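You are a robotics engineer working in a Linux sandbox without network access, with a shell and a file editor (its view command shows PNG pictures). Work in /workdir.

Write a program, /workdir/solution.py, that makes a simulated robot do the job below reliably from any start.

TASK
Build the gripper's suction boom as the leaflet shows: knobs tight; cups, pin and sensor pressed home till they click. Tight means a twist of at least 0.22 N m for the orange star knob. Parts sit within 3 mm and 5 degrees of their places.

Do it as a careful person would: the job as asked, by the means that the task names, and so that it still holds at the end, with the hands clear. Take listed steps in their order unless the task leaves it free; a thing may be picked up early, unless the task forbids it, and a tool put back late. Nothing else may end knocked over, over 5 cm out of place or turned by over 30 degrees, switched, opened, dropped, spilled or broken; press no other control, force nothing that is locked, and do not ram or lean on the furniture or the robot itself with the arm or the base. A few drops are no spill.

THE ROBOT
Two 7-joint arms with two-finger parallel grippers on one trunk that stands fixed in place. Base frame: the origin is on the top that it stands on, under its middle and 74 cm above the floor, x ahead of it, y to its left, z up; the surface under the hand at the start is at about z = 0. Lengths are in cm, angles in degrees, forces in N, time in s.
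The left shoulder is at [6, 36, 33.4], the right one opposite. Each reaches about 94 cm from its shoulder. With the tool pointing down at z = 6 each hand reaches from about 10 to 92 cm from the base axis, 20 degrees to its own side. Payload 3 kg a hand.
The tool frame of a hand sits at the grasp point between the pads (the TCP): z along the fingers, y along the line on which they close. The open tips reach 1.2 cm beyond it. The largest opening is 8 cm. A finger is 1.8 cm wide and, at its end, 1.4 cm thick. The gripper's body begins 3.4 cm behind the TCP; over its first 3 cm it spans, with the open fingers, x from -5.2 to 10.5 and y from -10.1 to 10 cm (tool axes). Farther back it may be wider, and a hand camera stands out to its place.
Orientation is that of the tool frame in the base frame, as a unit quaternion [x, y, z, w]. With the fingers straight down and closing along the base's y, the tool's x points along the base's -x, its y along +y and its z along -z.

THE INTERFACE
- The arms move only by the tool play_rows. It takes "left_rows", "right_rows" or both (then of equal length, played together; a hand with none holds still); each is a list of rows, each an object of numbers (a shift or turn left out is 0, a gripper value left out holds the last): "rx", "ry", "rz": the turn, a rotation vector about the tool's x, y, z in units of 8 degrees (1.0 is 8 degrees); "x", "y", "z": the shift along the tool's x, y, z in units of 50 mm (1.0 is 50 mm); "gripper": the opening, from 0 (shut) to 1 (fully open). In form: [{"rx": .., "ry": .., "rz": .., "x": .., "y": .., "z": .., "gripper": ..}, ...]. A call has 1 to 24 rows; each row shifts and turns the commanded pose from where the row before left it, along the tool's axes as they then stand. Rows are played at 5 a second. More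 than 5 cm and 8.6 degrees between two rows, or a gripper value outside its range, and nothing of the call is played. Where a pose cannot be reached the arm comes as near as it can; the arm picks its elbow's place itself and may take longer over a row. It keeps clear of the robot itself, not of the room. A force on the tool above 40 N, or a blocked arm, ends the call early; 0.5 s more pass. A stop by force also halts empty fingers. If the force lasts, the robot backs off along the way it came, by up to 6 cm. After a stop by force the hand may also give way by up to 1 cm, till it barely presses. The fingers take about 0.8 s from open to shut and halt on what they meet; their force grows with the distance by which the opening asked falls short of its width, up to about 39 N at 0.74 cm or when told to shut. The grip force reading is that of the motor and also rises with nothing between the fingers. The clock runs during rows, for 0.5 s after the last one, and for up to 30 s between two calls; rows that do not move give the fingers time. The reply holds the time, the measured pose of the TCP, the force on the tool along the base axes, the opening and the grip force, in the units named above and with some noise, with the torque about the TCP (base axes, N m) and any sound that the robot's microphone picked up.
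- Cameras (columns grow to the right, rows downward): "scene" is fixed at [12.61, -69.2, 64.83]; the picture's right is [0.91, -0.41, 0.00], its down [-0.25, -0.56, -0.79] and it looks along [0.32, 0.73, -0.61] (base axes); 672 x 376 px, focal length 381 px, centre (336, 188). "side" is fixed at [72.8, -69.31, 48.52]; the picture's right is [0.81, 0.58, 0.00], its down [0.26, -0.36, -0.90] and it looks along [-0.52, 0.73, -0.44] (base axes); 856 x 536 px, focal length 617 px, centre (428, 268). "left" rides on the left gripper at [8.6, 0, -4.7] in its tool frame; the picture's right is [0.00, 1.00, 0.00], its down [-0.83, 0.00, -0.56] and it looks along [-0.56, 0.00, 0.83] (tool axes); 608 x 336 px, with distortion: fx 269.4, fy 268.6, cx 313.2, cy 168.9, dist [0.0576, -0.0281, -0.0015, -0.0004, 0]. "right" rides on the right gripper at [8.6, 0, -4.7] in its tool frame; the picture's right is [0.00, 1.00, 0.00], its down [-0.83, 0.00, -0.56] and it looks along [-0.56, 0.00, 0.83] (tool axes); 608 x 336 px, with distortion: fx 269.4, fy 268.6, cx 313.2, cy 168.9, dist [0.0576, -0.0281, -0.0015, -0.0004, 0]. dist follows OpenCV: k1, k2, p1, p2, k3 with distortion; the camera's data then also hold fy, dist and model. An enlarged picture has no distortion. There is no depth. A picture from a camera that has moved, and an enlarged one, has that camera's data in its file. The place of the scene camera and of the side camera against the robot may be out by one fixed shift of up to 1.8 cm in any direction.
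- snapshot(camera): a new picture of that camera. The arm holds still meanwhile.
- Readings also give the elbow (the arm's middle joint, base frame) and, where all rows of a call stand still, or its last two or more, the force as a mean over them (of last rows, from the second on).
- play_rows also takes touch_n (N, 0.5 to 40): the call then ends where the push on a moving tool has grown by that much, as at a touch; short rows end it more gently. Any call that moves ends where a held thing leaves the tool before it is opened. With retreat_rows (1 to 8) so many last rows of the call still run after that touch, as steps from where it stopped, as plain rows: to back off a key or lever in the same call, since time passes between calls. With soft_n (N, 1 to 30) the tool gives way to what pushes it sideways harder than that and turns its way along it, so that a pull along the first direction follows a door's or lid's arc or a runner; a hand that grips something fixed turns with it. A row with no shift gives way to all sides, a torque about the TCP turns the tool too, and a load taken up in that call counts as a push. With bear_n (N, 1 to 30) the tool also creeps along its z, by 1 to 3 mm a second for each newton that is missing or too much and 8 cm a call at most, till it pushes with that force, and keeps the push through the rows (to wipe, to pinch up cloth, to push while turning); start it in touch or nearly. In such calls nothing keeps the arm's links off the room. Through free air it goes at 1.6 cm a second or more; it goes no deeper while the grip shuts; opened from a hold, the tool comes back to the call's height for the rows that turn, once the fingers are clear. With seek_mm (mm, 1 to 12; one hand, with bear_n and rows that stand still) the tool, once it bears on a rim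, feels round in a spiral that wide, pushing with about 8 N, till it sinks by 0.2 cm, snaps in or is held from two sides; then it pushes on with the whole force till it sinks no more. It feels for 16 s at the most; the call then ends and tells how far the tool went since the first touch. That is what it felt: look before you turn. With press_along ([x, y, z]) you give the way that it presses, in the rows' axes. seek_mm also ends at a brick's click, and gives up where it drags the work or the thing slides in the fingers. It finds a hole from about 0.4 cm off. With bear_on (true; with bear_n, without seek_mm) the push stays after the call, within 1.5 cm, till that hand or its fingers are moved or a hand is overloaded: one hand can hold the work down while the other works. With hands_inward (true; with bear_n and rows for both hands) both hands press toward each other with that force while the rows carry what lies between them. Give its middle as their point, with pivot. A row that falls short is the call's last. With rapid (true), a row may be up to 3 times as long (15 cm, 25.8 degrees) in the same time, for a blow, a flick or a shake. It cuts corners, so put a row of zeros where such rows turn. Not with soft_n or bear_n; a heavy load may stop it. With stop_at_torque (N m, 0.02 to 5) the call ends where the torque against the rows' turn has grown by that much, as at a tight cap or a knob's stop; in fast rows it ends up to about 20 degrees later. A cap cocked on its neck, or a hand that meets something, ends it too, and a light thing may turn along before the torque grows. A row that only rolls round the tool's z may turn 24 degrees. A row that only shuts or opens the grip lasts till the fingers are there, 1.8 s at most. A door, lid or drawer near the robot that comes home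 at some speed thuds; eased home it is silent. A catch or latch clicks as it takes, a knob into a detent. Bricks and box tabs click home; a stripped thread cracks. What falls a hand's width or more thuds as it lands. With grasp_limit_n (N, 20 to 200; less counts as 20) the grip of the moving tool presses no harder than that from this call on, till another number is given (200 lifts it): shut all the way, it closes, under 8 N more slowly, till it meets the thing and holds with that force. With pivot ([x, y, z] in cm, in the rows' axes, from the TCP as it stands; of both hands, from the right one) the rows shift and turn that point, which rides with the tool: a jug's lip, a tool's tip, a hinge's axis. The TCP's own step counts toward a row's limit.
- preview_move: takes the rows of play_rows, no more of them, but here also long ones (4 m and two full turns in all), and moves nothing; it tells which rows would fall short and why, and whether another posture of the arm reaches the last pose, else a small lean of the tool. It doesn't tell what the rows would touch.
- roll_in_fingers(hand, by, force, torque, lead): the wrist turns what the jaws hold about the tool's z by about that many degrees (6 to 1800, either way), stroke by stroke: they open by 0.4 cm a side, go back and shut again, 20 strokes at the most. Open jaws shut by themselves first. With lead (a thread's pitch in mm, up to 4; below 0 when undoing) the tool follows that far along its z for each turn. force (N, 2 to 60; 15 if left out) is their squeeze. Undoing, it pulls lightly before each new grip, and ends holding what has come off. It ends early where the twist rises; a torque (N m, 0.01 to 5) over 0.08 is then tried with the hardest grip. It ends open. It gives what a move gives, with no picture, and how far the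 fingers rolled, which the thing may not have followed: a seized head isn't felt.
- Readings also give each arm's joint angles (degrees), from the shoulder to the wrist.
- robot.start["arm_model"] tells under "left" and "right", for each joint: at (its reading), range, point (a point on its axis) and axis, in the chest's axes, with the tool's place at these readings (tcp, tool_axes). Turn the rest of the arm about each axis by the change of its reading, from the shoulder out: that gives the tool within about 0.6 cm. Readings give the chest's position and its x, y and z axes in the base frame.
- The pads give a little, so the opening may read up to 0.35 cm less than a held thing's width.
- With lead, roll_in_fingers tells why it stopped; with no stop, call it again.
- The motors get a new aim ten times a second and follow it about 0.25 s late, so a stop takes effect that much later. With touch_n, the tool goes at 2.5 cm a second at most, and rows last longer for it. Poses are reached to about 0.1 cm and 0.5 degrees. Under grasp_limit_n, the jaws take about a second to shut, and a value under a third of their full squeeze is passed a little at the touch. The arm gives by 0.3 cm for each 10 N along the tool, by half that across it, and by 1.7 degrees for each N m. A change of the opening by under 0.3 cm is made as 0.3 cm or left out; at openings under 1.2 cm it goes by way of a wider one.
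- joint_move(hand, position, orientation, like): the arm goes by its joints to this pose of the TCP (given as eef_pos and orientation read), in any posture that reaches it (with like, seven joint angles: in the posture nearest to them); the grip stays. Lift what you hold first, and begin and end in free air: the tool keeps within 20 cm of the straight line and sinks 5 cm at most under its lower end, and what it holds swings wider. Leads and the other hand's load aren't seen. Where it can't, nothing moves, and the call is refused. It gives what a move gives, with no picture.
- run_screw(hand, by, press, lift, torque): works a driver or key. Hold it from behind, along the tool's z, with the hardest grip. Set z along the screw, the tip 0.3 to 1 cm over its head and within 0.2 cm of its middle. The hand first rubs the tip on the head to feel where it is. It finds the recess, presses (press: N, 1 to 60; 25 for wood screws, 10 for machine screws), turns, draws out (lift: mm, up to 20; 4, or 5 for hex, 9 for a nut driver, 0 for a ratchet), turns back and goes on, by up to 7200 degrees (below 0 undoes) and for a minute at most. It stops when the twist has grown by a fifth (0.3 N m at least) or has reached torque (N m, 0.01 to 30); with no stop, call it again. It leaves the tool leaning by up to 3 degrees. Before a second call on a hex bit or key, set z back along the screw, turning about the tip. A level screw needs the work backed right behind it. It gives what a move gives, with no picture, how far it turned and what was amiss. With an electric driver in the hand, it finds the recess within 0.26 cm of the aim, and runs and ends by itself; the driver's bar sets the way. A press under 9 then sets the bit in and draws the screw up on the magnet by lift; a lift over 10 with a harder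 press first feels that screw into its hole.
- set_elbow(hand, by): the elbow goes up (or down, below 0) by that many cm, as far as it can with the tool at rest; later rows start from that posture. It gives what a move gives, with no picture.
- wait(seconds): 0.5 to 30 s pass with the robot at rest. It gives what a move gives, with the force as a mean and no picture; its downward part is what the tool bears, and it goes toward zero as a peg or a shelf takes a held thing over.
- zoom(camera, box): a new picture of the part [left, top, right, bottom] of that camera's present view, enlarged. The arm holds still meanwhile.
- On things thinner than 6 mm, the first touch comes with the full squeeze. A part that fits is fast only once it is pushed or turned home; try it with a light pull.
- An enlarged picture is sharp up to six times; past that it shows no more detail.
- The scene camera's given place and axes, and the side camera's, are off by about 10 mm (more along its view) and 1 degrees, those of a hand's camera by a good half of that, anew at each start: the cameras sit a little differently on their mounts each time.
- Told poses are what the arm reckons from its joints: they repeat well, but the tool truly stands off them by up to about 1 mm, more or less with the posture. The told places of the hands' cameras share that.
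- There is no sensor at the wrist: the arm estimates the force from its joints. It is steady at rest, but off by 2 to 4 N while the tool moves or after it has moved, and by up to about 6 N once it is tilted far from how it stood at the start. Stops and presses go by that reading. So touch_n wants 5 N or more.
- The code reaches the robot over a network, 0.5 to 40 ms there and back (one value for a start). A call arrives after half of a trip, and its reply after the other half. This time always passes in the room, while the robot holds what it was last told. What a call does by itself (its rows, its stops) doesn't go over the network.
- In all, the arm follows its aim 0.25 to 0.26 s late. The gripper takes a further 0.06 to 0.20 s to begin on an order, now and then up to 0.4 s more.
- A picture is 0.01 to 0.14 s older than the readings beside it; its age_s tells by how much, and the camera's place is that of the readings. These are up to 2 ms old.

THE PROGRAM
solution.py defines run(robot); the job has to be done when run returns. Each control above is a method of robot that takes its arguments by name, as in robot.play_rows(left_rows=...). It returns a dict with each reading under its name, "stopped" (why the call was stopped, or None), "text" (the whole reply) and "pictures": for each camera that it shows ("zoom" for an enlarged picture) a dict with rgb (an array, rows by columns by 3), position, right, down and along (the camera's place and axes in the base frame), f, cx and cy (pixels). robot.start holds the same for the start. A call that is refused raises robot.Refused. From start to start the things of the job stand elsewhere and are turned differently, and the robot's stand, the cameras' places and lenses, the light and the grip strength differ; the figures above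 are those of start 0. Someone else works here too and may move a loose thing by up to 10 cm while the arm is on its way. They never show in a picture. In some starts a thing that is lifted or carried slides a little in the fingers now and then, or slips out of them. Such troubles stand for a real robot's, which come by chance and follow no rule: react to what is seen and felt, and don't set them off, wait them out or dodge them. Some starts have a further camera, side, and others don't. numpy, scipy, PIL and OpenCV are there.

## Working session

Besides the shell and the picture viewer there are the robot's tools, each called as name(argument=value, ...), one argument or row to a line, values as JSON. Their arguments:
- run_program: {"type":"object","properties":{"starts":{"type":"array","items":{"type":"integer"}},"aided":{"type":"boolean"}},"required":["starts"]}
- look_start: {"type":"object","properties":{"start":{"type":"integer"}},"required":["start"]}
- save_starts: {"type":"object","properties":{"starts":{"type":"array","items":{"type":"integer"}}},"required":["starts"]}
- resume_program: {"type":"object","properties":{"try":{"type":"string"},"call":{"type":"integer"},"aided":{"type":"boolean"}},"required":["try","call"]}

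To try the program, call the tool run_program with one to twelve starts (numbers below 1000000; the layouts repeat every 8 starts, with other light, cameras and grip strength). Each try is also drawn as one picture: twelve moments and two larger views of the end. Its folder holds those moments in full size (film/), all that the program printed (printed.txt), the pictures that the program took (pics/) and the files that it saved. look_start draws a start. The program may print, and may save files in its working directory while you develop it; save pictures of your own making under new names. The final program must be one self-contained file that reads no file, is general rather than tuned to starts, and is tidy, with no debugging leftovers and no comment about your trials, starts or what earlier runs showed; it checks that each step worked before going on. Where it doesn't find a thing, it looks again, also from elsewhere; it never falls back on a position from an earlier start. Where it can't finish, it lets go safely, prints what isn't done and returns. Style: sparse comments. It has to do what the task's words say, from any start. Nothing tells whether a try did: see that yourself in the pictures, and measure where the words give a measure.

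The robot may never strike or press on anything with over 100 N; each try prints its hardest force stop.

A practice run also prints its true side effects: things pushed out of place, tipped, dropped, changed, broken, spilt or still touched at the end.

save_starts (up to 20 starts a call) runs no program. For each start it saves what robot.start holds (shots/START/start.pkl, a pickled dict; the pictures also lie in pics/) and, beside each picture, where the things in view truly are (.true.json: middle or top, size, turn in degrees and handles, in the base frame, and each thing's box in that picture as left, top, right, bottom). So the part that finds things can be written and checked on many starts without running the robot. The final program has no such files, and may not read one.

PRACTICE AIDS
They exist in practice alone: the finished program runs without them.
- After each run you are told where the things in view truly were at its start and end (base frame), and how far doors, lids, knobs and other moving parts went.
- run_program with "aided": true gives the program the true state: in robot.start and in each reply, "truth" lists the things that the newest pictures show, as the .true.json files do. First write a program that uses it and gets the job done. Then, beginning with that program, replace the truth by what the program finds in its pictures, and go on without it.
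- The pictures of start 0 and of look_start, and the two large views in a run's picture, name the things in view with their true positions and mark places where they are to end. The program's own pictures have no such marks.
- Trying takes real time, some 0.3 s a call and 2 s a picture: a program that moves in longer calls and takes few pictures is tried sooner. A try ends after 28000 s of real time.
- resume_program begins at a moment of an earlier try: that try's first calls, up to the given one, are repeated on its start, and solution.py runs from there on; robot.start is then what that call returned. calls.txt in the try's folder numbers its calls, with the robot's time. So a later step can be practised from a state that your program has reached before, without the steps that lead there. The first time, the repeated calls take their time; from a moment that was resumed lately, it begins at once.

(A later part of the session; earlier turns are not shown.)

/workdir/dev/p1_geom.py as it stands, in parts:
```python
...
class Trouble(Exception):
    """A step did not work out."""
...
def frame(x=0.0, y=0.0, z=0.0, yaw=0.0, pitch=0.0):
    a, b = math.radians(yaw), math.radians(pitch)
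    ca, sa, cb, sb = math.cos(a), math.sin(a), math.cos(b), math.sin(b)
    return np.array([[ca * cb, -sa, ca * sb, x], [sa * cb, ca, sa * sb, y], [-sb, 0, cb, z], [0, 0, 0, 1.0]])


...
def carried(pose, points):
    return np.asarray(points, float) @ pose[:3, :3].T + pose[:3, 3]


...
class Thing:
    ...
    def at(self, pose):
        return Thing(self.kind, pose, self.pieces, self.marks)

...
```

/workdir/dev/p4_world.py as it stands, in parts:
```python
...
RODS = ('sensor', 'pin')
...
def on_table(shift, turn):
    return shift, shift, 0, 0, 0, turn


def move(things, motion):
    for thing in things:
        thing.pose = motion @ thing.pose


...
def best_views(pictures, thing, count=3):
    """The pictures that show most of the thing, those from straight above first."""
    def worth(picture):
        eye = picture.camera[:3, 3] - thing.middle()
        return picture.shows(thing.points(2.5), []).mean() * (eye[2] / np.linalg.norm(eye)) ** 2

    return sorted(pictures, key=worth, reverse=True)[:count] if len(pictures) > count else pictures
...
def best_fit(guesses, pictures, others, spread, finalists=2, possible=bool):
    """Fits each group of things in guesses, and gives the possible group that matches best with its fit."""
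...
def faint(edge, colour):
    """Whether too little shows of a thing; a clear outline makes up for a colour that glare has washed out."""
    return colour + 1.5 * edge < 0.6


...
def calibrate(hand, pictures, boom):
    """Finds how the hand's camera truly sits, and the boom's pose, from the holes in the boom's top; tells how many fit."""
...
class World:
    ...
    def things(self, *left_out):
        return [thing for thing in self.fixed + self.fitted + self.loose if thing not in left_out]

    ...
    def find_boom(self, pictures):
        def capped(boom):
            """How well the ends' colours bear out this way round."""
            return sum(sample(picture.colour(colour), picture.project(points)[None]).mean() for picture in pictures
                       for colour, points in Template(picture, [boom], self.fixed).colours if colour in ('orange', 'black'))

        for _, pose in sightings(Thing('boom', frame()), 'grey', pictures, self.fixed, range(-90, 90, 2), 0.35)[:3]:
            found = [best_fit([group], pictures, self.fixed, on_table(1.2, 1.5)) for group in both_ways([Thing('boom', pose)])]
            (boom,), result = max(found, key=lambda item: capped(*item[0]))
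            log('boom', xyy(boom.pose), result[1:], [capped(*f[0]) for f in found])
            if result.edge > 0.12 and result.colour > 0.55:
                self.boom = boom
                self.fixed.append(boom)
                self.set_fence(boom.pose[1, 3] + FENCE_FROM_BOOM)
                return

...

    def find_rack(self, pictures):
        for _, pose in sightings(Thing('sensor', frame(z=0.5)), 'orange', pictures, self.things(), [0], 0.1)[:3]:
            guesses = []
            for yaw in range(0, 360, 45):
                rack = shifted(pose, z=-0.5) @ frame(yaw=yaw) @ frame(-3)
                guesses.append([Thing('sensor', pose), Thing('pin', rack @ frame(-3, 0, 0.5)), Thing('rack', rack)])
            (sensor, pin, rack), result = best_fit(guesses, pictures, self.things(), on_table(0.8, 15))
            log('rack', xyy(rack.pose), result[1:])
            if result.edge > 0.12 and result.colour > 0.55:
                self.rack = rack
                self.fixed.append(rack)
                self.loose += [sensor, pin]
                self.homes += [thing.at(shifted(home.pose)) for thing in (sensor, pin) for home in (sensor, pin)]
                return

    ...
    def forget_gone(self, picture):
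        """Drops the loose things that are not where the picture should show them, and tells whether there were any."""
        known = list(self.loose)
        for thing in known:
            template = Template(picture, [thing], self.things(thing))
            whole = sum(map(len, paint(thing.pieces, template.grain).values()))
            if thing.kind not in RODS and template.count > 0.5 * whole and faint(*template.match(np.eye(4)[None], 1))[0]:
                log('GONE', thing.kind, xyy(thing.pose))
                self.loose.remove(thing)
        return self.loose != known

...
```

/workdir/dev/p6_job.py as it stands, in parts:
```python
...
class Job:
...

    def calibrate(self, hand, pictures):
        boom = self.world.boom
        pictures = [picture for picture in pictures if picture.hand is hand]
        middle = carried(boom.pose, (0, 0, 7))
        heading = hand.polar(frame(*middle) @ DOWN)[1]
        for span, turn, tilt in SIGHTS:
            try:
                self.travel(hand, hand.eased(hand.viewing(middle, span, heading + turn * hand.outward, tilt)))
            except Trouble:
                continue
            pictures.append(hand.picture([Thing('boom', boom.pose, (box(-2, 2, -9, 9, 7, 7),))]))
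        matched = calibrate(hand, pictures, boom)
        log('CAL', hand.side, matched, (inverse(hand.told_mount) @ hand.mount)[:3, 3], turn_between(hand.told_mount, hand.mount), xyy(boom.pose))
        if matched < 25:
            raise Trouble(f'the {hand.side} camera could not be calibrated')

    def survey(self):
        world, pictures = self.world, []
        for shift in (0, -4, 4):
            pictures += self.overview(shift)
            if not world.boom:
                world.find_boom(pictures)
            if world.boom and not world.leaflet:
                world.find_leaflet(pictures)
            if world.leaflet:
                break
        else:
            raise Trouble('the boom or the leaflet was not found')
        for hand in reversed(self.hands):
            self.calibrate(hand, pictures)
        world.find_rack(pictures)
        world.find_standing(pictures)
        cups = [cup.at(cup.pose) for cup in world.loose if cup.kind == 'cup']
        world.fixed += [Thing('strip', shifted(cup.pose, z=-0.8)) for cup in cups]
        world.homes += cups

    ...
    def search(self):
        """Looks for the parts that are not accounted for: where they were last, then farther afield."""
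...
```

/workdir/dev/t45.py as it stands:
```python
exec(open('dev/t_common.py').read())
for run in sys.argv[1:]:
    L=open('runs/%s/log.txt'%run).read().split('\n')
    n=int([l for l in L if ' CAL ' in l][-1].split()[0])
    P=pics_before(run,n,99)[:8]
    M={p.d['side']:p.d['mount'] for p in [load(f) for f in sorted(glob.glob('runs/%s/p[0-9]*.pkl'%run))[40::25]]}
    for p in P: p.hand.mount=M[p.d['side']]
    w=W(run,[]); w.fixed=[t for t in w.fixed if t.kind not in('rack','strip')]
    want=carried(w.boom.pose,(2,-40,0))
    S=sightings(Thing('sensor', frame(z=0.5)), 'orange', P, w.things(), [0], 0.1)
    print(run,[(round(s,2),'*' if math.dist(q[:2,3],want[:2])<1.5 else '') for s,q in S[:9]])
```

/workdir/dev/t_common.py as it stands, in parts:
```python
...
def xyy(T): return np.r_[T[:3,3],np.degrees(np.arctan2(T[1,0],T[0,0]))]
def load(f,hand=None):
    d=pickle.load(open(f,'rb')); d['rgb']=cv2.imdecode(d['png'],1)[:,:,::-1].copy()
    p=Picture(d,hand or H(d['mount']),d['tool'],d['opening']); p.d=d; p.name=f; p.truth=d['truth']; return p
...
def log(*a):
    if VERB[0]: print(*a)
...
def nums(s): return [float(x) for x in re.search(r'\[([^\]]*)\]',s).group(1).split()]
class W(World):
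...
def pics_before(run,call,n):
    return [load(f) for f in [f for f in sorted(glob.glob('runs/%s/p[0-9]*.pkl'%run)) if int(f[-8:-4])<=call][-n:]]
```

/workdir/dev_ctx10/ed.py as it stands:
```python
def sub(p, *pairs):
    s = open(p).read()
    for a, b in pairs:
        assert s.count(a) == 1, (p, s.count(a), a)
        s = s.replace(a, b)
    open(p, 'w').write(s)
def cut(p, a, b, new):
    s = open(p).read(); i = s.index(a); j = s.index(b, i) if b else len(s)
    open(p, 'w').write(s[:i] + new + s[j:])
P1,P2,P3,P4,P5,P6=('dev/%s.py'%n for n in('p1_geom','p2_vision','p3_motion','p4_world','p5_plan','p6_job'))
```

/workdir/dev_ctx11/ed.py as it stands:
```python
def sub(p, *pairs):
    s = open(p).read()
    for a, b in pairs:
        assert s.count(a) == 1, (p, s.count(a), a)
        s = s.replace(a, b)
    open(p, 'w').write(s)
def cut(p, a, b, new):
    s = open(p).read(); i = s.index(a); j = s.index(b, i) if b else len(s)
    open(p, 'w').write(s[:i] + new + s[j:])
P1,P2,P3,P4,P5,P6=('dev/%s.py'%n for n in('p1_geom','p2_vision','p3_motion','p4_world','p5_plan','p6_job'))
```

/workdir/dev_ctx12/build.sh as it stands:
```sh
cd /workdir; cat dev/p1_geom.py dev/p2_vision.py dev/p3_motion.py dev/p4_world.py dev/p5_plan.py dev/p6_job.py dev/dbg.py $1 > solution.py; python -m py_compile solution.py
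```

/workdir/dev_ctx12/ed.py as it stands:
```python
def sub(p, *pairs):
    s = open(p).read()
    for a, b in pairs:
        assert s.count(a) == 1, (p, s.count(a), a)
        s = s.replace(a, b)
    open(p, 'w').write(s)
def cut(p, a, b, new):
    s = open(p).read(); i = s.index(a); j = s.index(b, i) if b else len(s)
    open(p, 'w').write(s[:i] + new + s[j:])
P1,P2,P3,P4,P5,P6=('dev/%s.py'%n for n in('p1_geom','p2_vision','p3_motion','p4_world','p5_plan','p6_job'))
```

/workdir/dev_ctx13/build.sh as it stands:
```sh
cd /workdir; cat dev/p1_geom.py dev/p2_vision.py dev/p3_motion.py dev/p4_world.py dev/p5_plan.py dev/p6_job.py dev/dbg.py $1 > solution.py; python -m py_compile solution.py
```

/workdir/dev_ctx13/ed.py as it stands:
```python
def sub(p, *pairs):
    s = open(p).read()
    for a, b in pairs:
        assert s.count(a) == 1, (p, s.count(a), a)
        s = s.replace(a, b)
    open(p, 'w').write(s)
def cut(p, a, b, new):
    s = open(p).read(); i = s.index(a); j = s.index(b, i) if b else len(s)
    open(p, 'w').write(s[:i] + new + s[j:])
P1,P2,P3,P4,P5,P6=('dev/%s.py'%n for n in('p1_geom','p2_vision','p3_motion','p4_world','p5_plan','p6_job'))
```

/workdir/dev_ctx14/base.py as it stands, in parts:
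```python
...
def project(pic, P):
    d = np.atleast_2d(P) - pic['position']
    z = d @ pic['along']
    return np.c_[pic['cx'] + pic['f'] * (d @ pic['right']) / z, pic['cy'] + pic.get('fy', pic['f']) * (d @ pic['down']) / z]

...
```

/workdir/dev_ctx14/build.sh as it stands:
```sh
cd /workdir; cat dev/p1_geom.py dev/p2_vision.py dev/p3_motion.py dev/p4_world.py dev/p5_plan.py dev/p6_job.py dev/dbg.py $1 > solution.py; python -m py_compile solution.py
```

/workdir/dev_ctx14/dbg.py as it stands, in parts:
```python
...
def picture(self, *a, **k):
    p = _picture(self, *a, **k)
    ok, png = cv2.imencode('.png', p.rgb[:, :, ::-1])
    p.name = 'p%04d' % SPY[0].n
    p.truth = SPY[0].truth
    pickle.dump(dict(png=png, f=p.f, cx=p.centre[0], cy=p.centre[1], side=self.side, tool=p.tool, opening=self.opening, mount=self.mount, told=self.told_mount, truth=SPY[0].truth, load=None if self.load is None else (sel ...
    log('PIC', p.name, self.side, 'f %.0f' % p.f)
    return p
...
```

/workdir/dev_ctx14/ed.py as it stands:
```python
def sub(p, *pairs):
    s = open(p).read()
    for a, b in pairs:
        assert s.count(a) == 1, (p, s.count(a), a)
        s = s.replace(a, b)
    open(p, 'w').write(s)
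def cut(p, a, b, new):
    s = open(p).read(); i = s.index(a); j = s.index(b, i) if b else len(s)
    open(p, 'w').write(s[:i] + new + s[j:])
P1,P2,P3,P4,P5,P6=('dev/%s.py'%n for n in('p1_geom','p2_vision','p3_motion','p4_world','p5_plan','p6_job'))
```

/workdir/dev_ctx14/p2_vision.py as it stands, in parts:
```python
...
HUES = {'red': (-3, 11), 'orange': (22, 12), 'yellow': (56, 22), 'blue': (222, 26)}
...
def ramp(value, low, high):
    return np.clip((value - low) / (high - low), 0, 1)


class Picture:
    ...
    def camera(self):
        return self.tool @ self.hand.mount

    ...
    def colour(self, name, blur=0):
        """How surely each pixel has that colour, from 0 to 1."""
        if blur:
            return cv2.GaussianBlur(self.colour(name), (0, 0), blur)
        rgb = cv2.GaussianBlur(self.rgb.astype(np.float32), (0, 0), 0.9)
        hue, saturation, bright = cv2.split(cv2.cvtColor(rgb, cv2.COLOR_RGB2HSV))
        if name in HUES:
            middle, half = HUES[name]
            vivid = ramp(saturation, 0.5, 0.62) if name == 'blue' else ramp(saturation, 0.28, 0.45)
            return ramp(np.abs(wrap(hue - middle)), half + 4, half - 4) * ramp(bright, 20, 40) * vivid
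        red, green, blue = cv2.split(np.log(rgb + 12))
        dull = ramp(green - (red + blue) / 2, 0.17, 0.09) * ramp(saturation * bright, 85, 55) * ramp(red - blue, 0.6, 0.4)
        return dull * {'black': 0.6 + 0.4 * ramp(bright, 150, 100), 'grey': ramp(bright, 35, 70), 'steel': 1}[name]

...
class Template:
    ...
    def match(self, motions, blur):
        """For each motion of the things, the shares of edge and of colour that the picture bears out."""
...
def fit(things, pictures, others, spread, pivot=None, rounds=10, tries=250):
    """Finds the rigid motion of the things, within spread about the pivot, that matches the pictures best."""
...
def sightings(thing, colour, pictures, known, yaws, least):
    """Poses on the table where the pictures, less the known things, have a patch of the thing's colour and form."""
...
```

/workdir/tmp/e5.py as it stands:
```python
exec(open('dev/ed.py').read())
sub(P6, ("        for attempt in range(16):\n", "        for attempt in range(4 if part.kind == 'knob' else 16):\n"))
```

View /workdir/tmp/v.png

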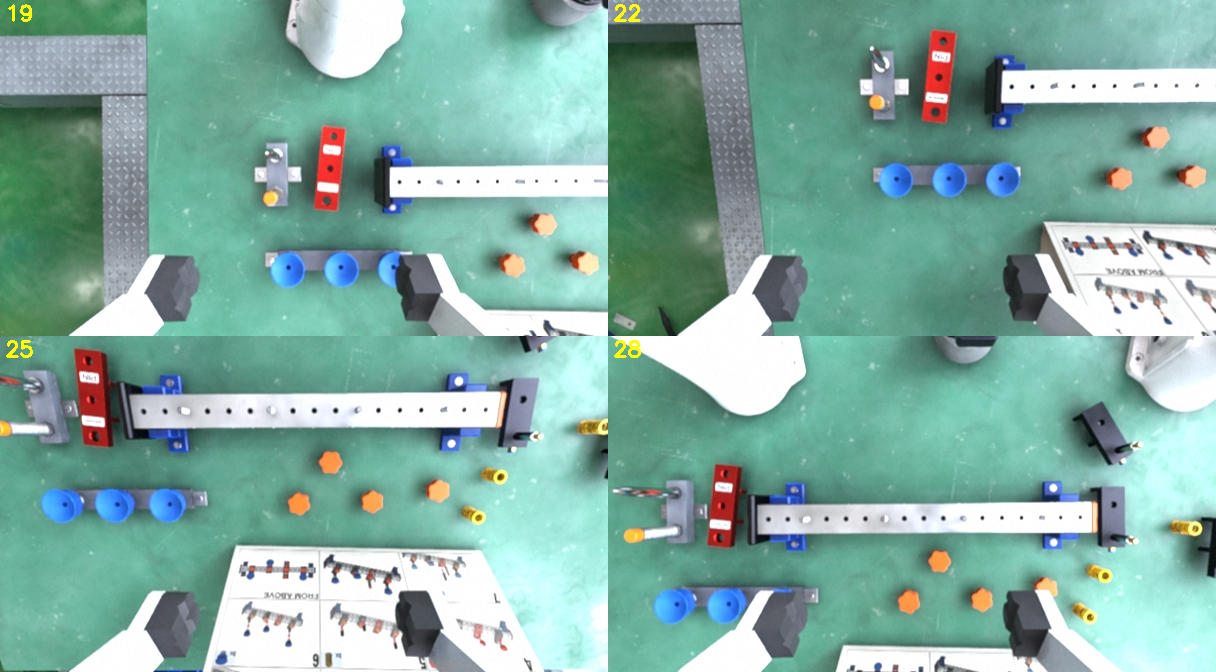

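```bash
cd /workdir && cat > dev/t46.py <<'EOF'
exec(open('dev/t_common.py').read())
H_=[]
for d in sorted(glob.glob('runs/0[345][0-9]_start*/log.txt')):
    run=d.split('/')[1]; L=open(d).read().split('\n')
    rk=[l for l in L if ' rack [' in l]; fs=sorted(glob.glob('runs/%s/p[0-9]*.pkl'%run))
    if not rk or len(fs)<30 or run.startswith('052'): continue
    tip=carried(frame(*nums(rk[-1])[:4]),(3,0,8.5))
    M=[m for m in (pickle.load(open(f,'rb')) for f in fs[24::6]) if m['side']=='right']
    if not M: continue
    for f in fs[4:6]:
        p=load(f); p.hand.mount=M[0]['mount']; u,v=p.project(tip).round().astype(int)
        if 3<u<604 and 3<v<332:
            c=p.rgb[v-1:v+2,u-1:u+2].mean((0,1)).astype(np.float32); H_.append(cv2.cvtColor(c[None,None],cv2.COLOR_RGB2HSV)[0,0])
H_=np.array(H_); print(len(H_)); print(np.percentile(H_,[0,2,5,25,50,75,95,98,100],axis=0))
EOF
python dev/t46.py; grep -n "orange" dev/p*.py | cut -c1-170
```

```text
174
[[ 22.767   0.508 207.333]
 [ 23.469   0.568 214.818]
 [ 23.938   0.632 223.144]
 [ 25.815   0.723 240.333]
 [ 26.892   0.772 250.722]
 [ 28.741   0.81  254.528]
 [ 32.229   0.863 254.889]
 [ 34.676   0.867 255.   ]
 [ 45.854   0.872 255.   ]]
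dev/p1_geom.py:119:    'boom': (box(-2, 2, -23.5, 23.5, 3, 7, 'grey'), box(-2, 2, 23.5, 24.3, 3, 7, 'orange'),
dev/p1_geom.py:133:    'knob': (rod(0.89, 0.89, 0.06, 1.18, 'orange'), rod(1.56, 1.56, 1.18, 2.35, 'orange', lobes=0.14), hole(0.4, 0.06)),
dev/p1_geom.py:142:               rod(0.85, 0.85, 7.03, 8.0, 'orange')),
dev/p2_vision.py:4:HUES = {'red': (-3, 11), 'orange': (22, 12), 'yellow': (56, 22), 'blue': (222, 26)}
dev/p4_world.py:4:COLOURS = {'block': 'red', 'cup': 'blue', 'knob': 'orange', 'spring': 'yellow', 'arm': 'black', 'sensor': 'steel', 'pin': 'steel'}
dev/p4_world.py:150:                       for colour, points in Template(picture, [boom], self.fixed).colours if colour in ('orange', 'black'))
dev/p4_world.py:188:        for _, pose in sightings(Thing('sensor', frame(z=0.5)), 'orange', pictures, self.things(), [0], 0.1)[:3]:
dev/p6_job.py:12:# The leaflet's steps: a part, its stud counted from the orange end, and its place on the boom or on that stud's saddle.
```

```bash
cd /workdir && cat > dev/t47.py <<'EOF'
exec(open('dev/t_common.py').read())
for n,pts in {19:[(543,224),(513,265),(585,262)],25:[(330,126),(372,165),(438,154),(490,141),(469,178),(494,75)],28:[(331,225),(300,265),(486,236),(471,272)]}.items():
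    p=load('runs/050_start93/p%04d.pkl'%n)
    for u,v in pts:
        c=p.rgb[v-1:v+2,u-1:u+2].mean((0,1)).astype(np.float32); print(n,u,v,c.round(),cv2.cvtColor(c[None,None],cv2.COLOR_RGB2HSV)[0,0].round(1))
EOF
python dev/t47.py; grep -h " boom \[" runs/050_start*/log.txt | cut -c1-190
```

```text
19 543 224 [255. 220. 168.] [ 36.    0.3 254.7]
19 513 265 [255. 208. 152.] [ 32.7   0.4 254.9]
19 585 262 [255. 238. 186.] [ 45.1   0.3 254.9]
25 330 126 [255. 151.  71.] [ 26.3   0.7 254.6]
25 372 165 [255. 165.  80.] [ 29.3   0.7 254.6]
25 438 154 [255. 194. 117.] [ 33.5   0.5 254.6]
25 490 141 [152. 117.  44.] [ 40.7   0.7 152.2]
25 469 178 [186. 146.  38.] [ 43.6   0.8 186. ]
25 494 75 [254. 254. 254.] [ 45.    0.  254.4]
28 331 225 [254. 155.  69.] [ 27.7   0.7 254.4]
28 300 265 [255. 150.  69.] [ 26.3   0.7 254.7]
28 486 236 [175. 134.  38.] [ 42.    0.8 174.9]
28 471 272 [161. 120.  35.] [ 40.5   0.8 160.7]
28 30 boom [29.76 -7.76  0.    0.6   0.  ] (0.12803259433605613, 0.628477590930396, 1216.3200000000002) [np.float32(5.728046), np.float32(2.7381501)]
28 29 boom [30.03  3.14  0.   -0.22  0.  ] (0.1731573944052865, 0.707838748942413, 1217.44) [np.float32(6.6469345), np.float32(1.8948607)]
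28 29 boom [30.51  2.56  0.    0.11  0.  ] (0.33757442174028585, 0.7734911793715333, 1226.4) [np.float32(8.680032), np.float32(2.5597115)]
28 29 boom [25.36 17.91  0.    0.2   0.  ] (0.25944744293233307, 0.7658622020811547, 1137.92) [np.float32(6.339344), np.float32(2.0773122)]
28 30 boom [29.88  3.39 -0.   -0.15  0.  ] (0.24758526843465015, 0.8324406496229834, 1215.7600000000002) [np.float32(7.8701854), np.float32(2.101454)]
29 30 boom [29.48 12.66  0.    0.08  0.  ] (0.28101559875681065, 0.7659201158140495, 1070.72) [np.float32(6.259066), np.float32(2.2545772)]
28 29 boom [30.19  8.37  0.    1.02  0.  ] (0.20039364337254545, 0.7316684480148947, 1201.7600000000002) [np.float32(5.972006), np.float32(2.1283069)]
28 29 boom [29.76 -7.49  0.   -0.8   0.  ] (0.24735553584241998, 0.7623344013562579, 1216.88) [np.float32(7.2465525), np.float32(1.9692374)]
```

```bash
cd /workdir && python - <<'EOF'
exec(open('dev/ed.py').read())
sub(P2,("""            middle, half = HUES[name]
""","""            # Where its red is clipped, orange turns toward yellow.
            middle, half = (value + 7 * ramp(bright, 232, 250) * (name == 'orange') for value in HUES[name])
"""))
sub(P4,("self.things(), [0], 0.1)[:3]:","self.things(), [0], 0.1)[:8]:"),
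("""            if thing.kind not in RODS and template.count > 0.5 * whole and faint(*template.match(np.eye(4)[None], 1))[0]:
""","""            plain = template.count > 0.5 * whole and math.dist(picture.camera[:3, 3], thing.middle()) < 2.5 * picture.camera[2, 3]
            if thing.kind not in RODS and plain and faint(*template.match(np.eye(4)[None], 1))[0]:
"""))
EOF
python dev/t45.py 050_start93 050_start86 050_start87 050_start88 050_start89 050_start90 050_start91 050_start92
python - <<'EOF'
import glob,re,numpy as np
np.set_printoptions(precision=2,suppress=True,linewidth=200)
S={}
for f in glob.glob('/workdir/runs/0[345][0-9]_start*/log.txt'):
    for l in open(f):
        w=l.split()
        if len(w)>3 and w[2] in('boom','leaflet','rack') and w[3][0]=='[':
            S.setdefault(w[2],[]).append([float(x) for x in re.search(r'\(([^)]*)\)',l).group(1).split(',')[:2]])
        if len(w)>3 and w[2]=='CAL': S.setdefault('cal',[]).append([float(w[4]),0])
        if len(w)>3 and w[2] in('block','cup','knob','spring','arm') and w[3][0]=='[' and l.strip().endswith('True'):
            S.setdefault(w[2],[]).append([float(x) for x in re.findall(r'\[([^\]]*)\]',l)[1].split()[:2]])
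for k,v in S.items():
    v=np.array(v); print(k,len(v),np.sort(v[:,0])[:10],np.sort(v[:,1])[:8], np.histogram(v[:,0],np.arange(0,.45,.05))[0])
EOF
```

```text
050_start93 [(0.67, '*'), (0.42, ''), (0.37, ''), (0.34, ''), (0.34, ''), (0.29, ''), (0.28, ''), (0.26, ''), (0.26, '')]
050_start86 [(0.91, '*'), (0.81, ''), (0.36, ''), (0.34, ''), (0.33, ''), (0.33, ''), (0.32, ''), (0.32, ''), (0.32, '')]
050_start87 [(0.81, '*'), (0.41, ''), (0.29, ''), (0.29, ''), (0.28, ''), (0.27, ''), (0.26, ''), (0.26, ''), (0.26, '')]
050_start88 [(0.79, '*'), (0.4, ''), (0.39, ''), (0.36, ''), (0.34, ''), (0.27, ''), (0.27, ''), (0.26, ''), (0.26, '')]
050_start89 [(0.88, '*'), (0.43, ''), (0.41, ''), (0.31, ''), (0.3, ''), (0.28, ''), (0.26, ''), (0.25, ''), (0.22, '')]
050_start90 [(0.82, '*'), (0.35, ''), (0.34, ''), (0.31, ''), (0.29, ''), (0.29, ''), (0.26, ''), (0.23, '')]
050_start91 [(0.88, '*'), (0.44, ''), (0.34, ''), (0.34, ''), (0.33, ''), (0.3, ''), (0.27, ''), (0.26, ''), (0.25, '')]
050_start92 [(0.88, '*'), (0.45, ''), (0.38, ''), (0.33, ''), (0.27, ''), (0.27, ''), (0.25, ''), (0.25, ''), (0.25, '')]
boom 100 [0.13 0.17 0.17 0.18 0.18 0.19 0.2  0.2  0.2  0.2 ] [0.63 0.69 0.7  0.7  0.7  0.71 0.71 0.71] [ 0  0  1  7 22 29 21 16]
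leaflet 100 [0.33 0.33 0.36 0.36 0.36 0.36 0.36 0.37 0.37 0.37] [0.86 0.87 0.87 0.87 0.89 0.89 0.89 0.89] [ 0  0  0  0  0  0  2 21]
cal 199 [ 0.   48.41 48.42 48.71 52.45 52.85 53.23 53.88 54.74 54.75] [0. 0. 0. 0. 0. 0. 0. 0.] [1 0 0 0 0 0 0 0]
rack 106 [0.07 0.07 0.08 0.09 0.09 0.1  0.14 0.23 0.29 0.29] [0.05 0.07 0.07 0.07 0.09 0.19 0.46 0.82] [ 0  5  2  0  1  9 88  1]
block 106 [0.1  0.13 0.13 0.38 0.38 0.38 0.38 0.39 0.39 0.39] [0.26 0.28 0.3  0.69 0.7  0.7  0.71 0.71] [ 0  0  3  0  0  0  0 17]
cup 331 [0.1  0.12 0.13 0.13 0.13 0.14 0.16 0.17 0.21 0.21] [0.41 0.41 0.73 0.74 0.8  0.84 0.84 0.84] [0 0 6 2 2 0 0 7]
knob 427 [0.08 0.26 0.36 0.4  0.41 0.41 0.42 0.42 0.42 0.43] [0.21 0.27 0.64 0.73 0.73 0.73 0.74 0.76] [0 1 0 0 0 1 0 2]
spring 336 [0.07 0.07 0.07 0.08 0.09 0.09 0.13 0.13 0.13 0.13] [0.08 0.1  0.11 0.15 0.15 0.15 0.16 0.19] [  0   6   7   3   1  17  63 148]
arm 390 [0.04 0.06 0.06 0.06 0.06 0.06 0.06 0.07 0.07 0.07] [0.04 0.04 0.04 0.07 0.07 0.07 0.08 0.09] [  1  32  54  19   3  58 131  77]
```

```bash
cd /workdir && grep -H " CAL [a-z]* [-0]" runs/0[345]*/log.txt | cut -c1-200; grep -h " CAL" runs/050_start86/log.txt; python - <<'EOF'
exec(open('dev/ed.py').read())
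sub(P4,("""            plain = template.count > 0.5 * whole and math.dist(picture.camera[:3, 3], thing.middle()) < 2.5 * picture.camera[2, 3]
""","""            eye = picture.camera[:3, 3] - thing.middle()
            plain = template.count > 0.5 * whole and eye[2] > 0.4 * np.linalg.norm(eye)
"""),
("""            if result.edge > 0.12 and result.colour > 0.55:
                self.boom = boom""","""            if result.edge > 0.08 and result.colour > 0.5:
                self.boom = boom"""),
("""            if result.edge > 0.12 and result.colour > 0.55:
                self.rack = rack""","""            if result.edge > 0.16 and result.colour > 0.6:
                self.rack = rack"""))
EOF
cat dev/p3_motion.py | sed -n '/def play/,$p'
```

```text
runs/030_start15/log.txt:50 63 CAL right 0.0 [0. 0. 0.] [0. 0. 0.] [27.18  2.83  0.    0.12  0.  ]
54 66 CAL right 84.26008355780927 [ 0.56  0.39 -1.65] [ 0.08  0.06 -0.09] [30.01 -6.94  0.    0.    0.  ]
85 109 CAL left 66.17407574304663 [ 0.06  1.03 -0.55] [-1.05  0.72 -0.02] [29.98 -6.98  0.   -0.01  0.  ]
    def play(self, poses, opening=None, rest=1, **options):
        """Plays the poses as rows and tells whether they ran to their end."""
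        if self.outward > 0 and gap(self.aim, poses[-1]) > 2 and self.elbow_clear(self.joints, poses, margin=0)[1] < len(poses):
            log('ELBOW GUARD')
            return False
        poses = through([self.aim, *poses, *[poses[-1]] * rest], 4.8, 8.4)
        for first in range(0, len(poses), 24):
            rows, end = self.rows(poses[first:first + 24])
            if opening is not None and first == 0:
                rows[0]['gripper'] = min(1.0, opening / FULL_OPENING)
            self.reply = self.robot.play_rows(**{self.side + '_rows': rows}, **options)
            self.sounds += self.reply.get('heard', '').replace(',', ' ').split()
            pose = self.pose
            if self.reply['stopped'] or 'out of reach' in self.reply['text']:
                self.aim = pose
                return False
            self.aim = end
        return True

    def go(self, poses, step=3.0, **options):
        """Moves through free air, by feel after a bump, and backs off where it cannot go on."""
        way = [self.aim, *through([self.aim, *poses], step)]
        if self.play(way[1:], **options, **({'touch_n': 15} if self.bumped else {})):
            error = np.r_[carried(inverse(self.aim), self.pose[:3, 3]), turn_between(self.aim, self.pose)]
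            self.aim, self.bumped = self.aim @ twist(0.3 * error), False
            return
        why = self.reply['stopped']
        if 'left the tool' not in (why or ''):
            reached = np.argmin([gap(pose, self.aim) + np.linalg.norm(turn_between(pose, self.aim)) / 3 for pose in way])
            back = [self.aim, *way[max(0, reached - (3 if why else 8)):max(1, reached)][::-1]]
            self.bumped = bool(why)
            self.play(through(back, 0.3 if why else step), **({'touch_n': 12} if why else {}))
        raise Trouble(f'the {self.side} hand was stopped: {why}') if why else OutOfReach(f'the {self.side} hand fell short')

    def feel(self, pose, step, force=6.0):
        """Moves toward the pose and tells whether the hand met something."""
        return not self.play(between(self.aim, pose, step), rest=0, touch_n=force)

    def grip(self, opening, **options):
        self.play([self.aim], opening, rest=2, **options)

    def holds(self):
        return bool(self.load) and self.opening > max(SHUT, self.held_width - SQUASH.get(self.load.kind, 0) - 0.9)

    def linkage(self, joints):
        """The tool's pose at these joint angles, a point on each joint's axis, and how each joint moves the tool."""
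        model, pose, points, axes = self.model, self.chest, [], []
        turns = Rotation.from_rotvec(model['axis'] * (joints - model['at'])[:, None], degrees=True).as_matrix()
        for point, axis, turn in zip(model['point'], model['axis'], turns):
            points.append(carried(pose, point))
            axes.append(pose[:3, :3] @ axis)
            pose = pose @ pose_of(point - turn @ point, turn)
        tool = pose @ pose_of(model['tcp'], model['tool_axes'].T)
        return tool, np.array(points), np.c_[np.cross(axes, tool[:3, 3] - points) / 100, axes].T

    def posture(self, joints, pose):
        """The joint angles that the arm comes to on going to the pose, which it does by the least turns."""
        low, high = self.model['range'].T
        for _ in range(3):
            tool, _, effect = self.linkage(joints)
            error = np.r_[(pose - tool)[:3, 3] / 100, tool[:3, :3] @ np.radians(turn_between(tool, pose))]
            for _ in range(2):
                change = np.degrees(effect.T @ np.linalg.solve(effect @ effect.T + 1e-4 * np.eye(6), error))
                effect = effect * np.where(change > 0, joints < high, joints > low)
            joints = np.clip(joints + change, low, high)
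        return joints

    def elbow_clear(self, joints, poses, slack=13, margin=2):
        """For how many of the poses the elbow would stay within slack of the arm's upright plane, and off the fence."""
        limit = max(self.elbow_limit - margin, self.linkage(joints)[1][3, 1] + 0.1)
        strays = []
        for pose in poses:
            joints = self.posture(joints, pose)
            shoulder, elbow, wrist = self.linkage(joints)[1][[0, 3, 4]]
            if elbow[1] > limit:
                break
            across = np.cross(UP, wrist - shoulder)
            strays.append(max(abs((elbow - shoulder) @ across) / np.linalg.norm(across), abs(joints[2]) / 3.2) > slack)
        return [*strays, True].index(True), len(strays)

    def take_posture(self, joints, pose):
        """Moves by the joints, unless the hand may be in touch with something."""
        if self.reply.get('stopped'):
            return
        self.reply = self.robot.joint_move(hand=self.side, position=pose[:3, 3].tolist(), like=joints.tolist(),
                                           orientation=Rotation.from_matrix(pose[:3, :3]).as_quat().tolist())
        if self.reply['stopped']:
            self.aim, self.bumped = self.pose, True
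            raise Trouble(f'the {self.side} arm was stopped')
        self.aim = pose

    def swing_elbow(self, poses):
        """Swings the elbow, with the tool at rest, to where it best stays clear on the way through the poses."""
        start = self.posture(self.joints, self.aim)
        limit, ways = max(self.elbow_limit - 2, self.reading('elbow')[1] + 0.5), [[start]]
        for sign in (-1, 1):
            way, direction = [start], sign * np.linalg.svd(self.linkage(start)[2])[2][-1]
            for _ in range(16):
                idle = np.linalg.svd(self.linkage(way[-1])[2])[2][-1]
                direction = idle * np.sign(idle @ direction)
                joints = self.posture(way[-1] + 12 * direction, self.aim)
                tool, points, _ = self.linkage(joints)
                if gap(tool, self.aim) > 0.05 or points[3, 1] > limit or abs(joints[2]) > max(50, abs(start[2])):
                    break
                way = [*way, joints]
                ways.append(way)
        way = max(ways, key=lambda way: sum(self.elbow_clear(way[-1], poses)) - abs(way[-1][2]) / 8 - len(way) / 4)
        with suppress(self.robot.Refused):
            for joints in way[1:]:
                self.take_posture(joints, self.aim)
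        log('SWING', len(way) - 1, start.round(), way[-1].round())

    def journey(self, poses, opening):
        """Moves through the poses, and swings the elbow back on the way where it would stray."""
        poses = through([self.aim, *poses], 3.0 if self.load else 4.0)
        while poses:
            if self.elbow_clear(self.joints, poses)[0] < len(poses):
                self.swing_elbow(poses)
            straight, safe = self.elbow_clear(self.joints, poses)
            count = straight or min(safe, 3)
            if not count:
                raise OutOfReach(f'the {self.side} elbow has no room')
            self.go(poses[:count], 4.5, opening=opening, rest=2)
            poses = poses[count:]

    def reaches(self, poses):
        picks = np.unique(np.linspace(0, len(poses) - 1, 24).round().astype(int))
        try:
            reply = self.robot.preview_move(**{self.side + '_rows': self.rows([poses[k] for k in picks])[0]})
        except self.robot.Refused:
            return False
        return 'fall short' not in reply['text']

    def bearing(self, pose):
        """The pose's heading from the shoulder, and the tool's roll against that heading."""
        (xx, yx, _, x), (xy, yy, _, y) = pose[:2].tolist()
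        heading = math.degrees(math.atan2(y - self.shoulder[1], x - self.shoulder[0]))
        middle = -45 * self.outward
        return heading, middle + wrap(math.degrees(math.atan2(-xy - yx, yy - xx)) - heading - middle)

    def polar(self, pose):
        """Radius, heading and height about the shoulder, and the tool's roll and lean against that heading."""
        heading, roll = self.bearing(pose)
        up = frame(yaw=-heading)[:3, :3] @ -pose[:3, 2]
        swing = np.array([-up[1], up[0]]) * math.degrees(math.acos(np.clip(up[2], -1, 1))) / (math.hypot(*up[:2]) + 1e-12)
        return np.array([math.dist(pose[:2, 3], self.shoulder[:2]), heading, pose[2, 3], roll, *swing])

    def from_polar(self, radius, heading, z, roll=0.0, swing_x=0.0, swing_y=0.0):
        return frame(*self.shoulder[:2], z, heading) @ twist([radius, 0, 0, swing_x, swing_y, 0]) @ frame(yaw=roll) @ DOWN

    def arc(self, a, b):
        """Poses from a to b that keep off the shoulder and inside the range of the last joint."""
        start, end = self.polar(a), self.polar(b)
        change = np.abs(end - start)
        count = math.ceil(max(gap(a, b) / 5, (change[1] + change[3] + change[4:].sum()) / 15, 1))
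        return [self.from_polar(*(start + (end - start) * k / count)) for k in range(1, count)] + [b]

    def wrist(self, pose):
        (dx, x), (dy, y), (dz, z) = pose[:3, 2:].tolist()
        heading = math.atan2(y - self.shoulder[1], x - self.shoulder[0])
        cos, sin = math.cos(heading), math.sin(heading)
        outward = dx * cos + dy * sin
        offset = WRIST_OFFSET / (math.hypot(dz, outward) + 1e-9)
        return x - WRIST * dx + offset * dz * cos, y - WRIST * dy + offset * dz * sin, z - WRIST * dz - offset * outward

    def forearm(self, wrist):
        """The frame at the wrist whose z points to the elbow, as that stands over the arm."""
        x, y, z = (a - b for a, b in zip(wrist, self.shoulder))
        span = math.hypot(x, y, z)
        bend = math.acos(min(1.0, (FOREARM ** 2 + span ** 2 - UPPER_ARM ** 2) / (2 * FOREARM * span)))
        return frame(*wrist, math.degrees(math.atan2(y, x)), math.degrees(bend - math.asin(z / span)) - 90)

    def room(self, around, poses, opening):
        """The least distance that the hand, its wrist and the forearm have to spare at these poses."""
        least = around.room(poses, opening)
        if least > 0:
            wrists = [self.wrist(pose) for pose in poses if lean(pose) > 20 or math.dist(pose[:3, 3], self.shoulder) > 58]
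            if wrists:
                least = min(least, around.spare(WRIST_HOUSING, [frame(*wrist) for wrist in wrists]) - 0.5)
            if far := [self.forearm(wrist) for wrist in wrists if wrist[0] > 45 and wrist[2] < 36]:
                least = min(least, around.spare(FOREARM_TUBE, far) - 0.5)
        return least

    def room_with_load(self, around, poses, opening):
        least, load = self.room(around, poses, opening), self.load
        return min(least, around.spare(load.pieces, np.array(poses) @ inverse(self.aim) @ load.pose)) if load else least

    def strain(self, pose):
        """How awkward the pose is for the arm; infinite where it is out of the question."""
        heading, roll = self.bearing(pose)
        wrist = self.wrist(pose)
        span = math.dist(wrist, self.shoulder)
        roll = abs(roll + 45 * self.outward)
        apart = math.dist(wrist, self.neighbour)
        if not 21.5 < span < 71 or roll > 160 or abs(heading) > 110 or apart < 18.5:
            return math.inf
        if self.outward > 0 and wrist[1] + FOREARM * self.forearm(wrist)[1, 2] > self.elbow_limit - 2:
            return math.inf
        return (max(0, 24 - span) * 0.5 + max(0, span - 58) * 0.15 + max(0, roll - 115) * 0.06 + roll * 0.002
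                + max(0, -heading * self.outward - 70) * 0.1 + max(0, 23 - apart) * 0.8 + max(0, 15 - wrist[2]) * 0.5)

    def eased(self, pose):
        """The pose, taken farther from the shoulder where it would fold the arm up."""
        place = self.polar(pose)
        while place[0] < 40 and self.strain(self.from_polar(*place)) > 1.2:
            place[0] += 2
        return self.from_polar(*place)

    def picture(self, things=None, border=1.0):
        """A picture of the things, enlarged, or of the whole view."""
        size = np.array(self.lens['rgb'].shape[1::-1], float)
        middle, half = size / 2, size / 2
        if things:
            local = carried(inverse(self.pose @ self.mount), np.vstack([thing.points(1.0) for thing in things]))
            depth = np.maximum(local[:, 2:], 3.0)
            pixels = local[:, :2] / depth * self.lens['f'] + (self.lens['cx'], self.lens['cy'])
            pad = border * self.lens['f'] / np.median(depth)
            low, high = np.clip([pixels.min(0) - pad, pixels.max(0) + pad], 0, size)
            half = size / 2 * np.clip(((high - low) / size).max(), 0.2, 1)
            middle = np.clip((low + high) / 2, half, size - half)
        reply = self.robot.zoom(camera=self.side, box=np.r_[middle - half, middle + half].round().astype(int).tolist())
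        data = reply['pictures']['zoom']
        tool = pose_of(self.reading('eef_pos'), axes_of(data) @ self.told_mount[:3, :3].T)
        return Picture(data, self, tool, self.opening)

    def viewing(self, point, span, yaw, tilt=-CAMERA_TILT):
        """The tool pose from which the camera looks at the point."""
        pose = frame(yaw=yaw, pitch=-tilt) @ DOWN
        return shifted(pose, *(np.asarray(point) - carried(pose @ self.mount, (0, 0, span))))
```

```bash
cd /workdir && cat > dev/t48.py <<'EOF'
exec(open('dev/t_common.py').read())
for run in sys.argv[1:]:
    L=open('runs/%s/log.txt'%run).read().split('\n')
    n=int([l for l in L if ' CAL ' in l][-1].split()[0])
    P=pics_before(run,n,99)[:8]
    M={p.d['side']:p.d['mount'] for p in [load(f) for f in sorted(glob.glob('runs/%s/p[0-9]*.pkl'%run))[40::25]]}
    for p in P: p.hand.mount=M[p.d['side']]
    w=W(run,[]); lf=w.leaflet; a=xyy(lf.pose)
    (g,),r=best_fit([[lf.at(lf.pose)]],P,w.things(lf,w.plate,w.fixed[-4]),on_table(0.6,1.5))
    print(run,a,xyy(g.pose)-a,np.round(r[1:],2),[l for l in L if ' leaflet [' in l][0].split('(')[1][:5])
EOF
python dev/t48.py 050_start93 050_start86 050_start87 050_start88 050_start89 050_start90 050_start91 050_start92
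```

```text
050_start93 [51.45 -0.27  0.3  -1.73] [0.294 0.801 0.    0.049] [  0.68   0.98 216.84] 0.614
050_start86 [50.99 -6.83  0.3  -0.1 ] [0.603 1.276 0.    0.078] [  0.72   0.97 197.08] 0.473
050_start87 [54.77 15.3   0.3  -2.54] [-0.502 -0.232  0.     0.162] [  0.64   0.97 229.84] 0.563
050_start88 [54.22 -2.28  0.3   0.41] [-0.674  0.855  0.    -0.259] [  0.71   0.97 193.96] 0.456
050_start89 [45.59 21.    0.3   3.54] [-0.121  0.057  0.    -0.45 ] [  0.66   0.98 272.48] 0.464
050_start90 [50.62 -1.94  0.3   8.7 ] [ 0.259 -0.834  0.    -0.081] [  0.59   0.97 226.72] 0.494
050_start91 [50.46 15.65  0.3   1.1 ] [ 0.706  0.222  0.    -0.068] [  0.66   0.98 245.96] 0.489
050_start92 [51.38 11.9   0.3  12.  ] [-0.029 -0.333  0.    -0.237] [  0.62   0.96 223.6 ] 0.434
```

```bash
cd /workdir && python - <<'EOF'
exec(open('dev/ed.py').read())
sub(P4,("""    def find_rack(self, pictures):
""","""    def refit_leaflet(self, pictures):
        stand = [thing for thing in self.fixed if thing.kind in ('leaflet', 'plate', 'ribs')]
        move(stand, fit([self.leaflet], best_views(pictures, self.leaflet), self.things(*stand), on_table(0.6, 1.5)).motion)
        log('refit', xyy(self.leaflet.pose))

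    def find_rack(self, pictures):
"""),
("""        for _, pose in sightings(Thing('boom', frame()), 'grey'""","""        self.fixed, self.boom = self.things(self.boom), None
        for _, pose in sightings(Thing('boom', frame()), 'grey'"""))
sub(P6,("""        if matched < 25:
            raise Trouble(f'the {hand.side} camera could not be calibrated')
""","""        if matched < 25:
            hand.mount = hand.told_mount
        return matched >= 25
"""),
("""            if not world.boom:
                world.find_boom(pictures)
""","""            world.find_boom(pictures)
"""),
("""            if world.leaflet:
                break
        else:
            raise Trouble('the boom or the leaflet was not found')
        for hand in reversed(self.hands):
            self.calibrate(hand, pictures)
""","""            if world.boom and world.leaflet and all(self.calibrate(hand, pictures) for hand in reversed(self.hands)):
                break
        else:
            raise Trouble('the boom or the leaflet could not be made out')
        world.refit_leaflet(pictures)
"""),
("""    def calibrate(self, hand, pictures):
        boom = self.world.boom
""",'''    def calibrate(self, hand, pictures):
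        """Calibrates the hand's camera on the boom, and tells whether that worked."""
        boom = self.world.boom
'''))
EOF
sh dev/build.sh
```

```text
(no output)
```

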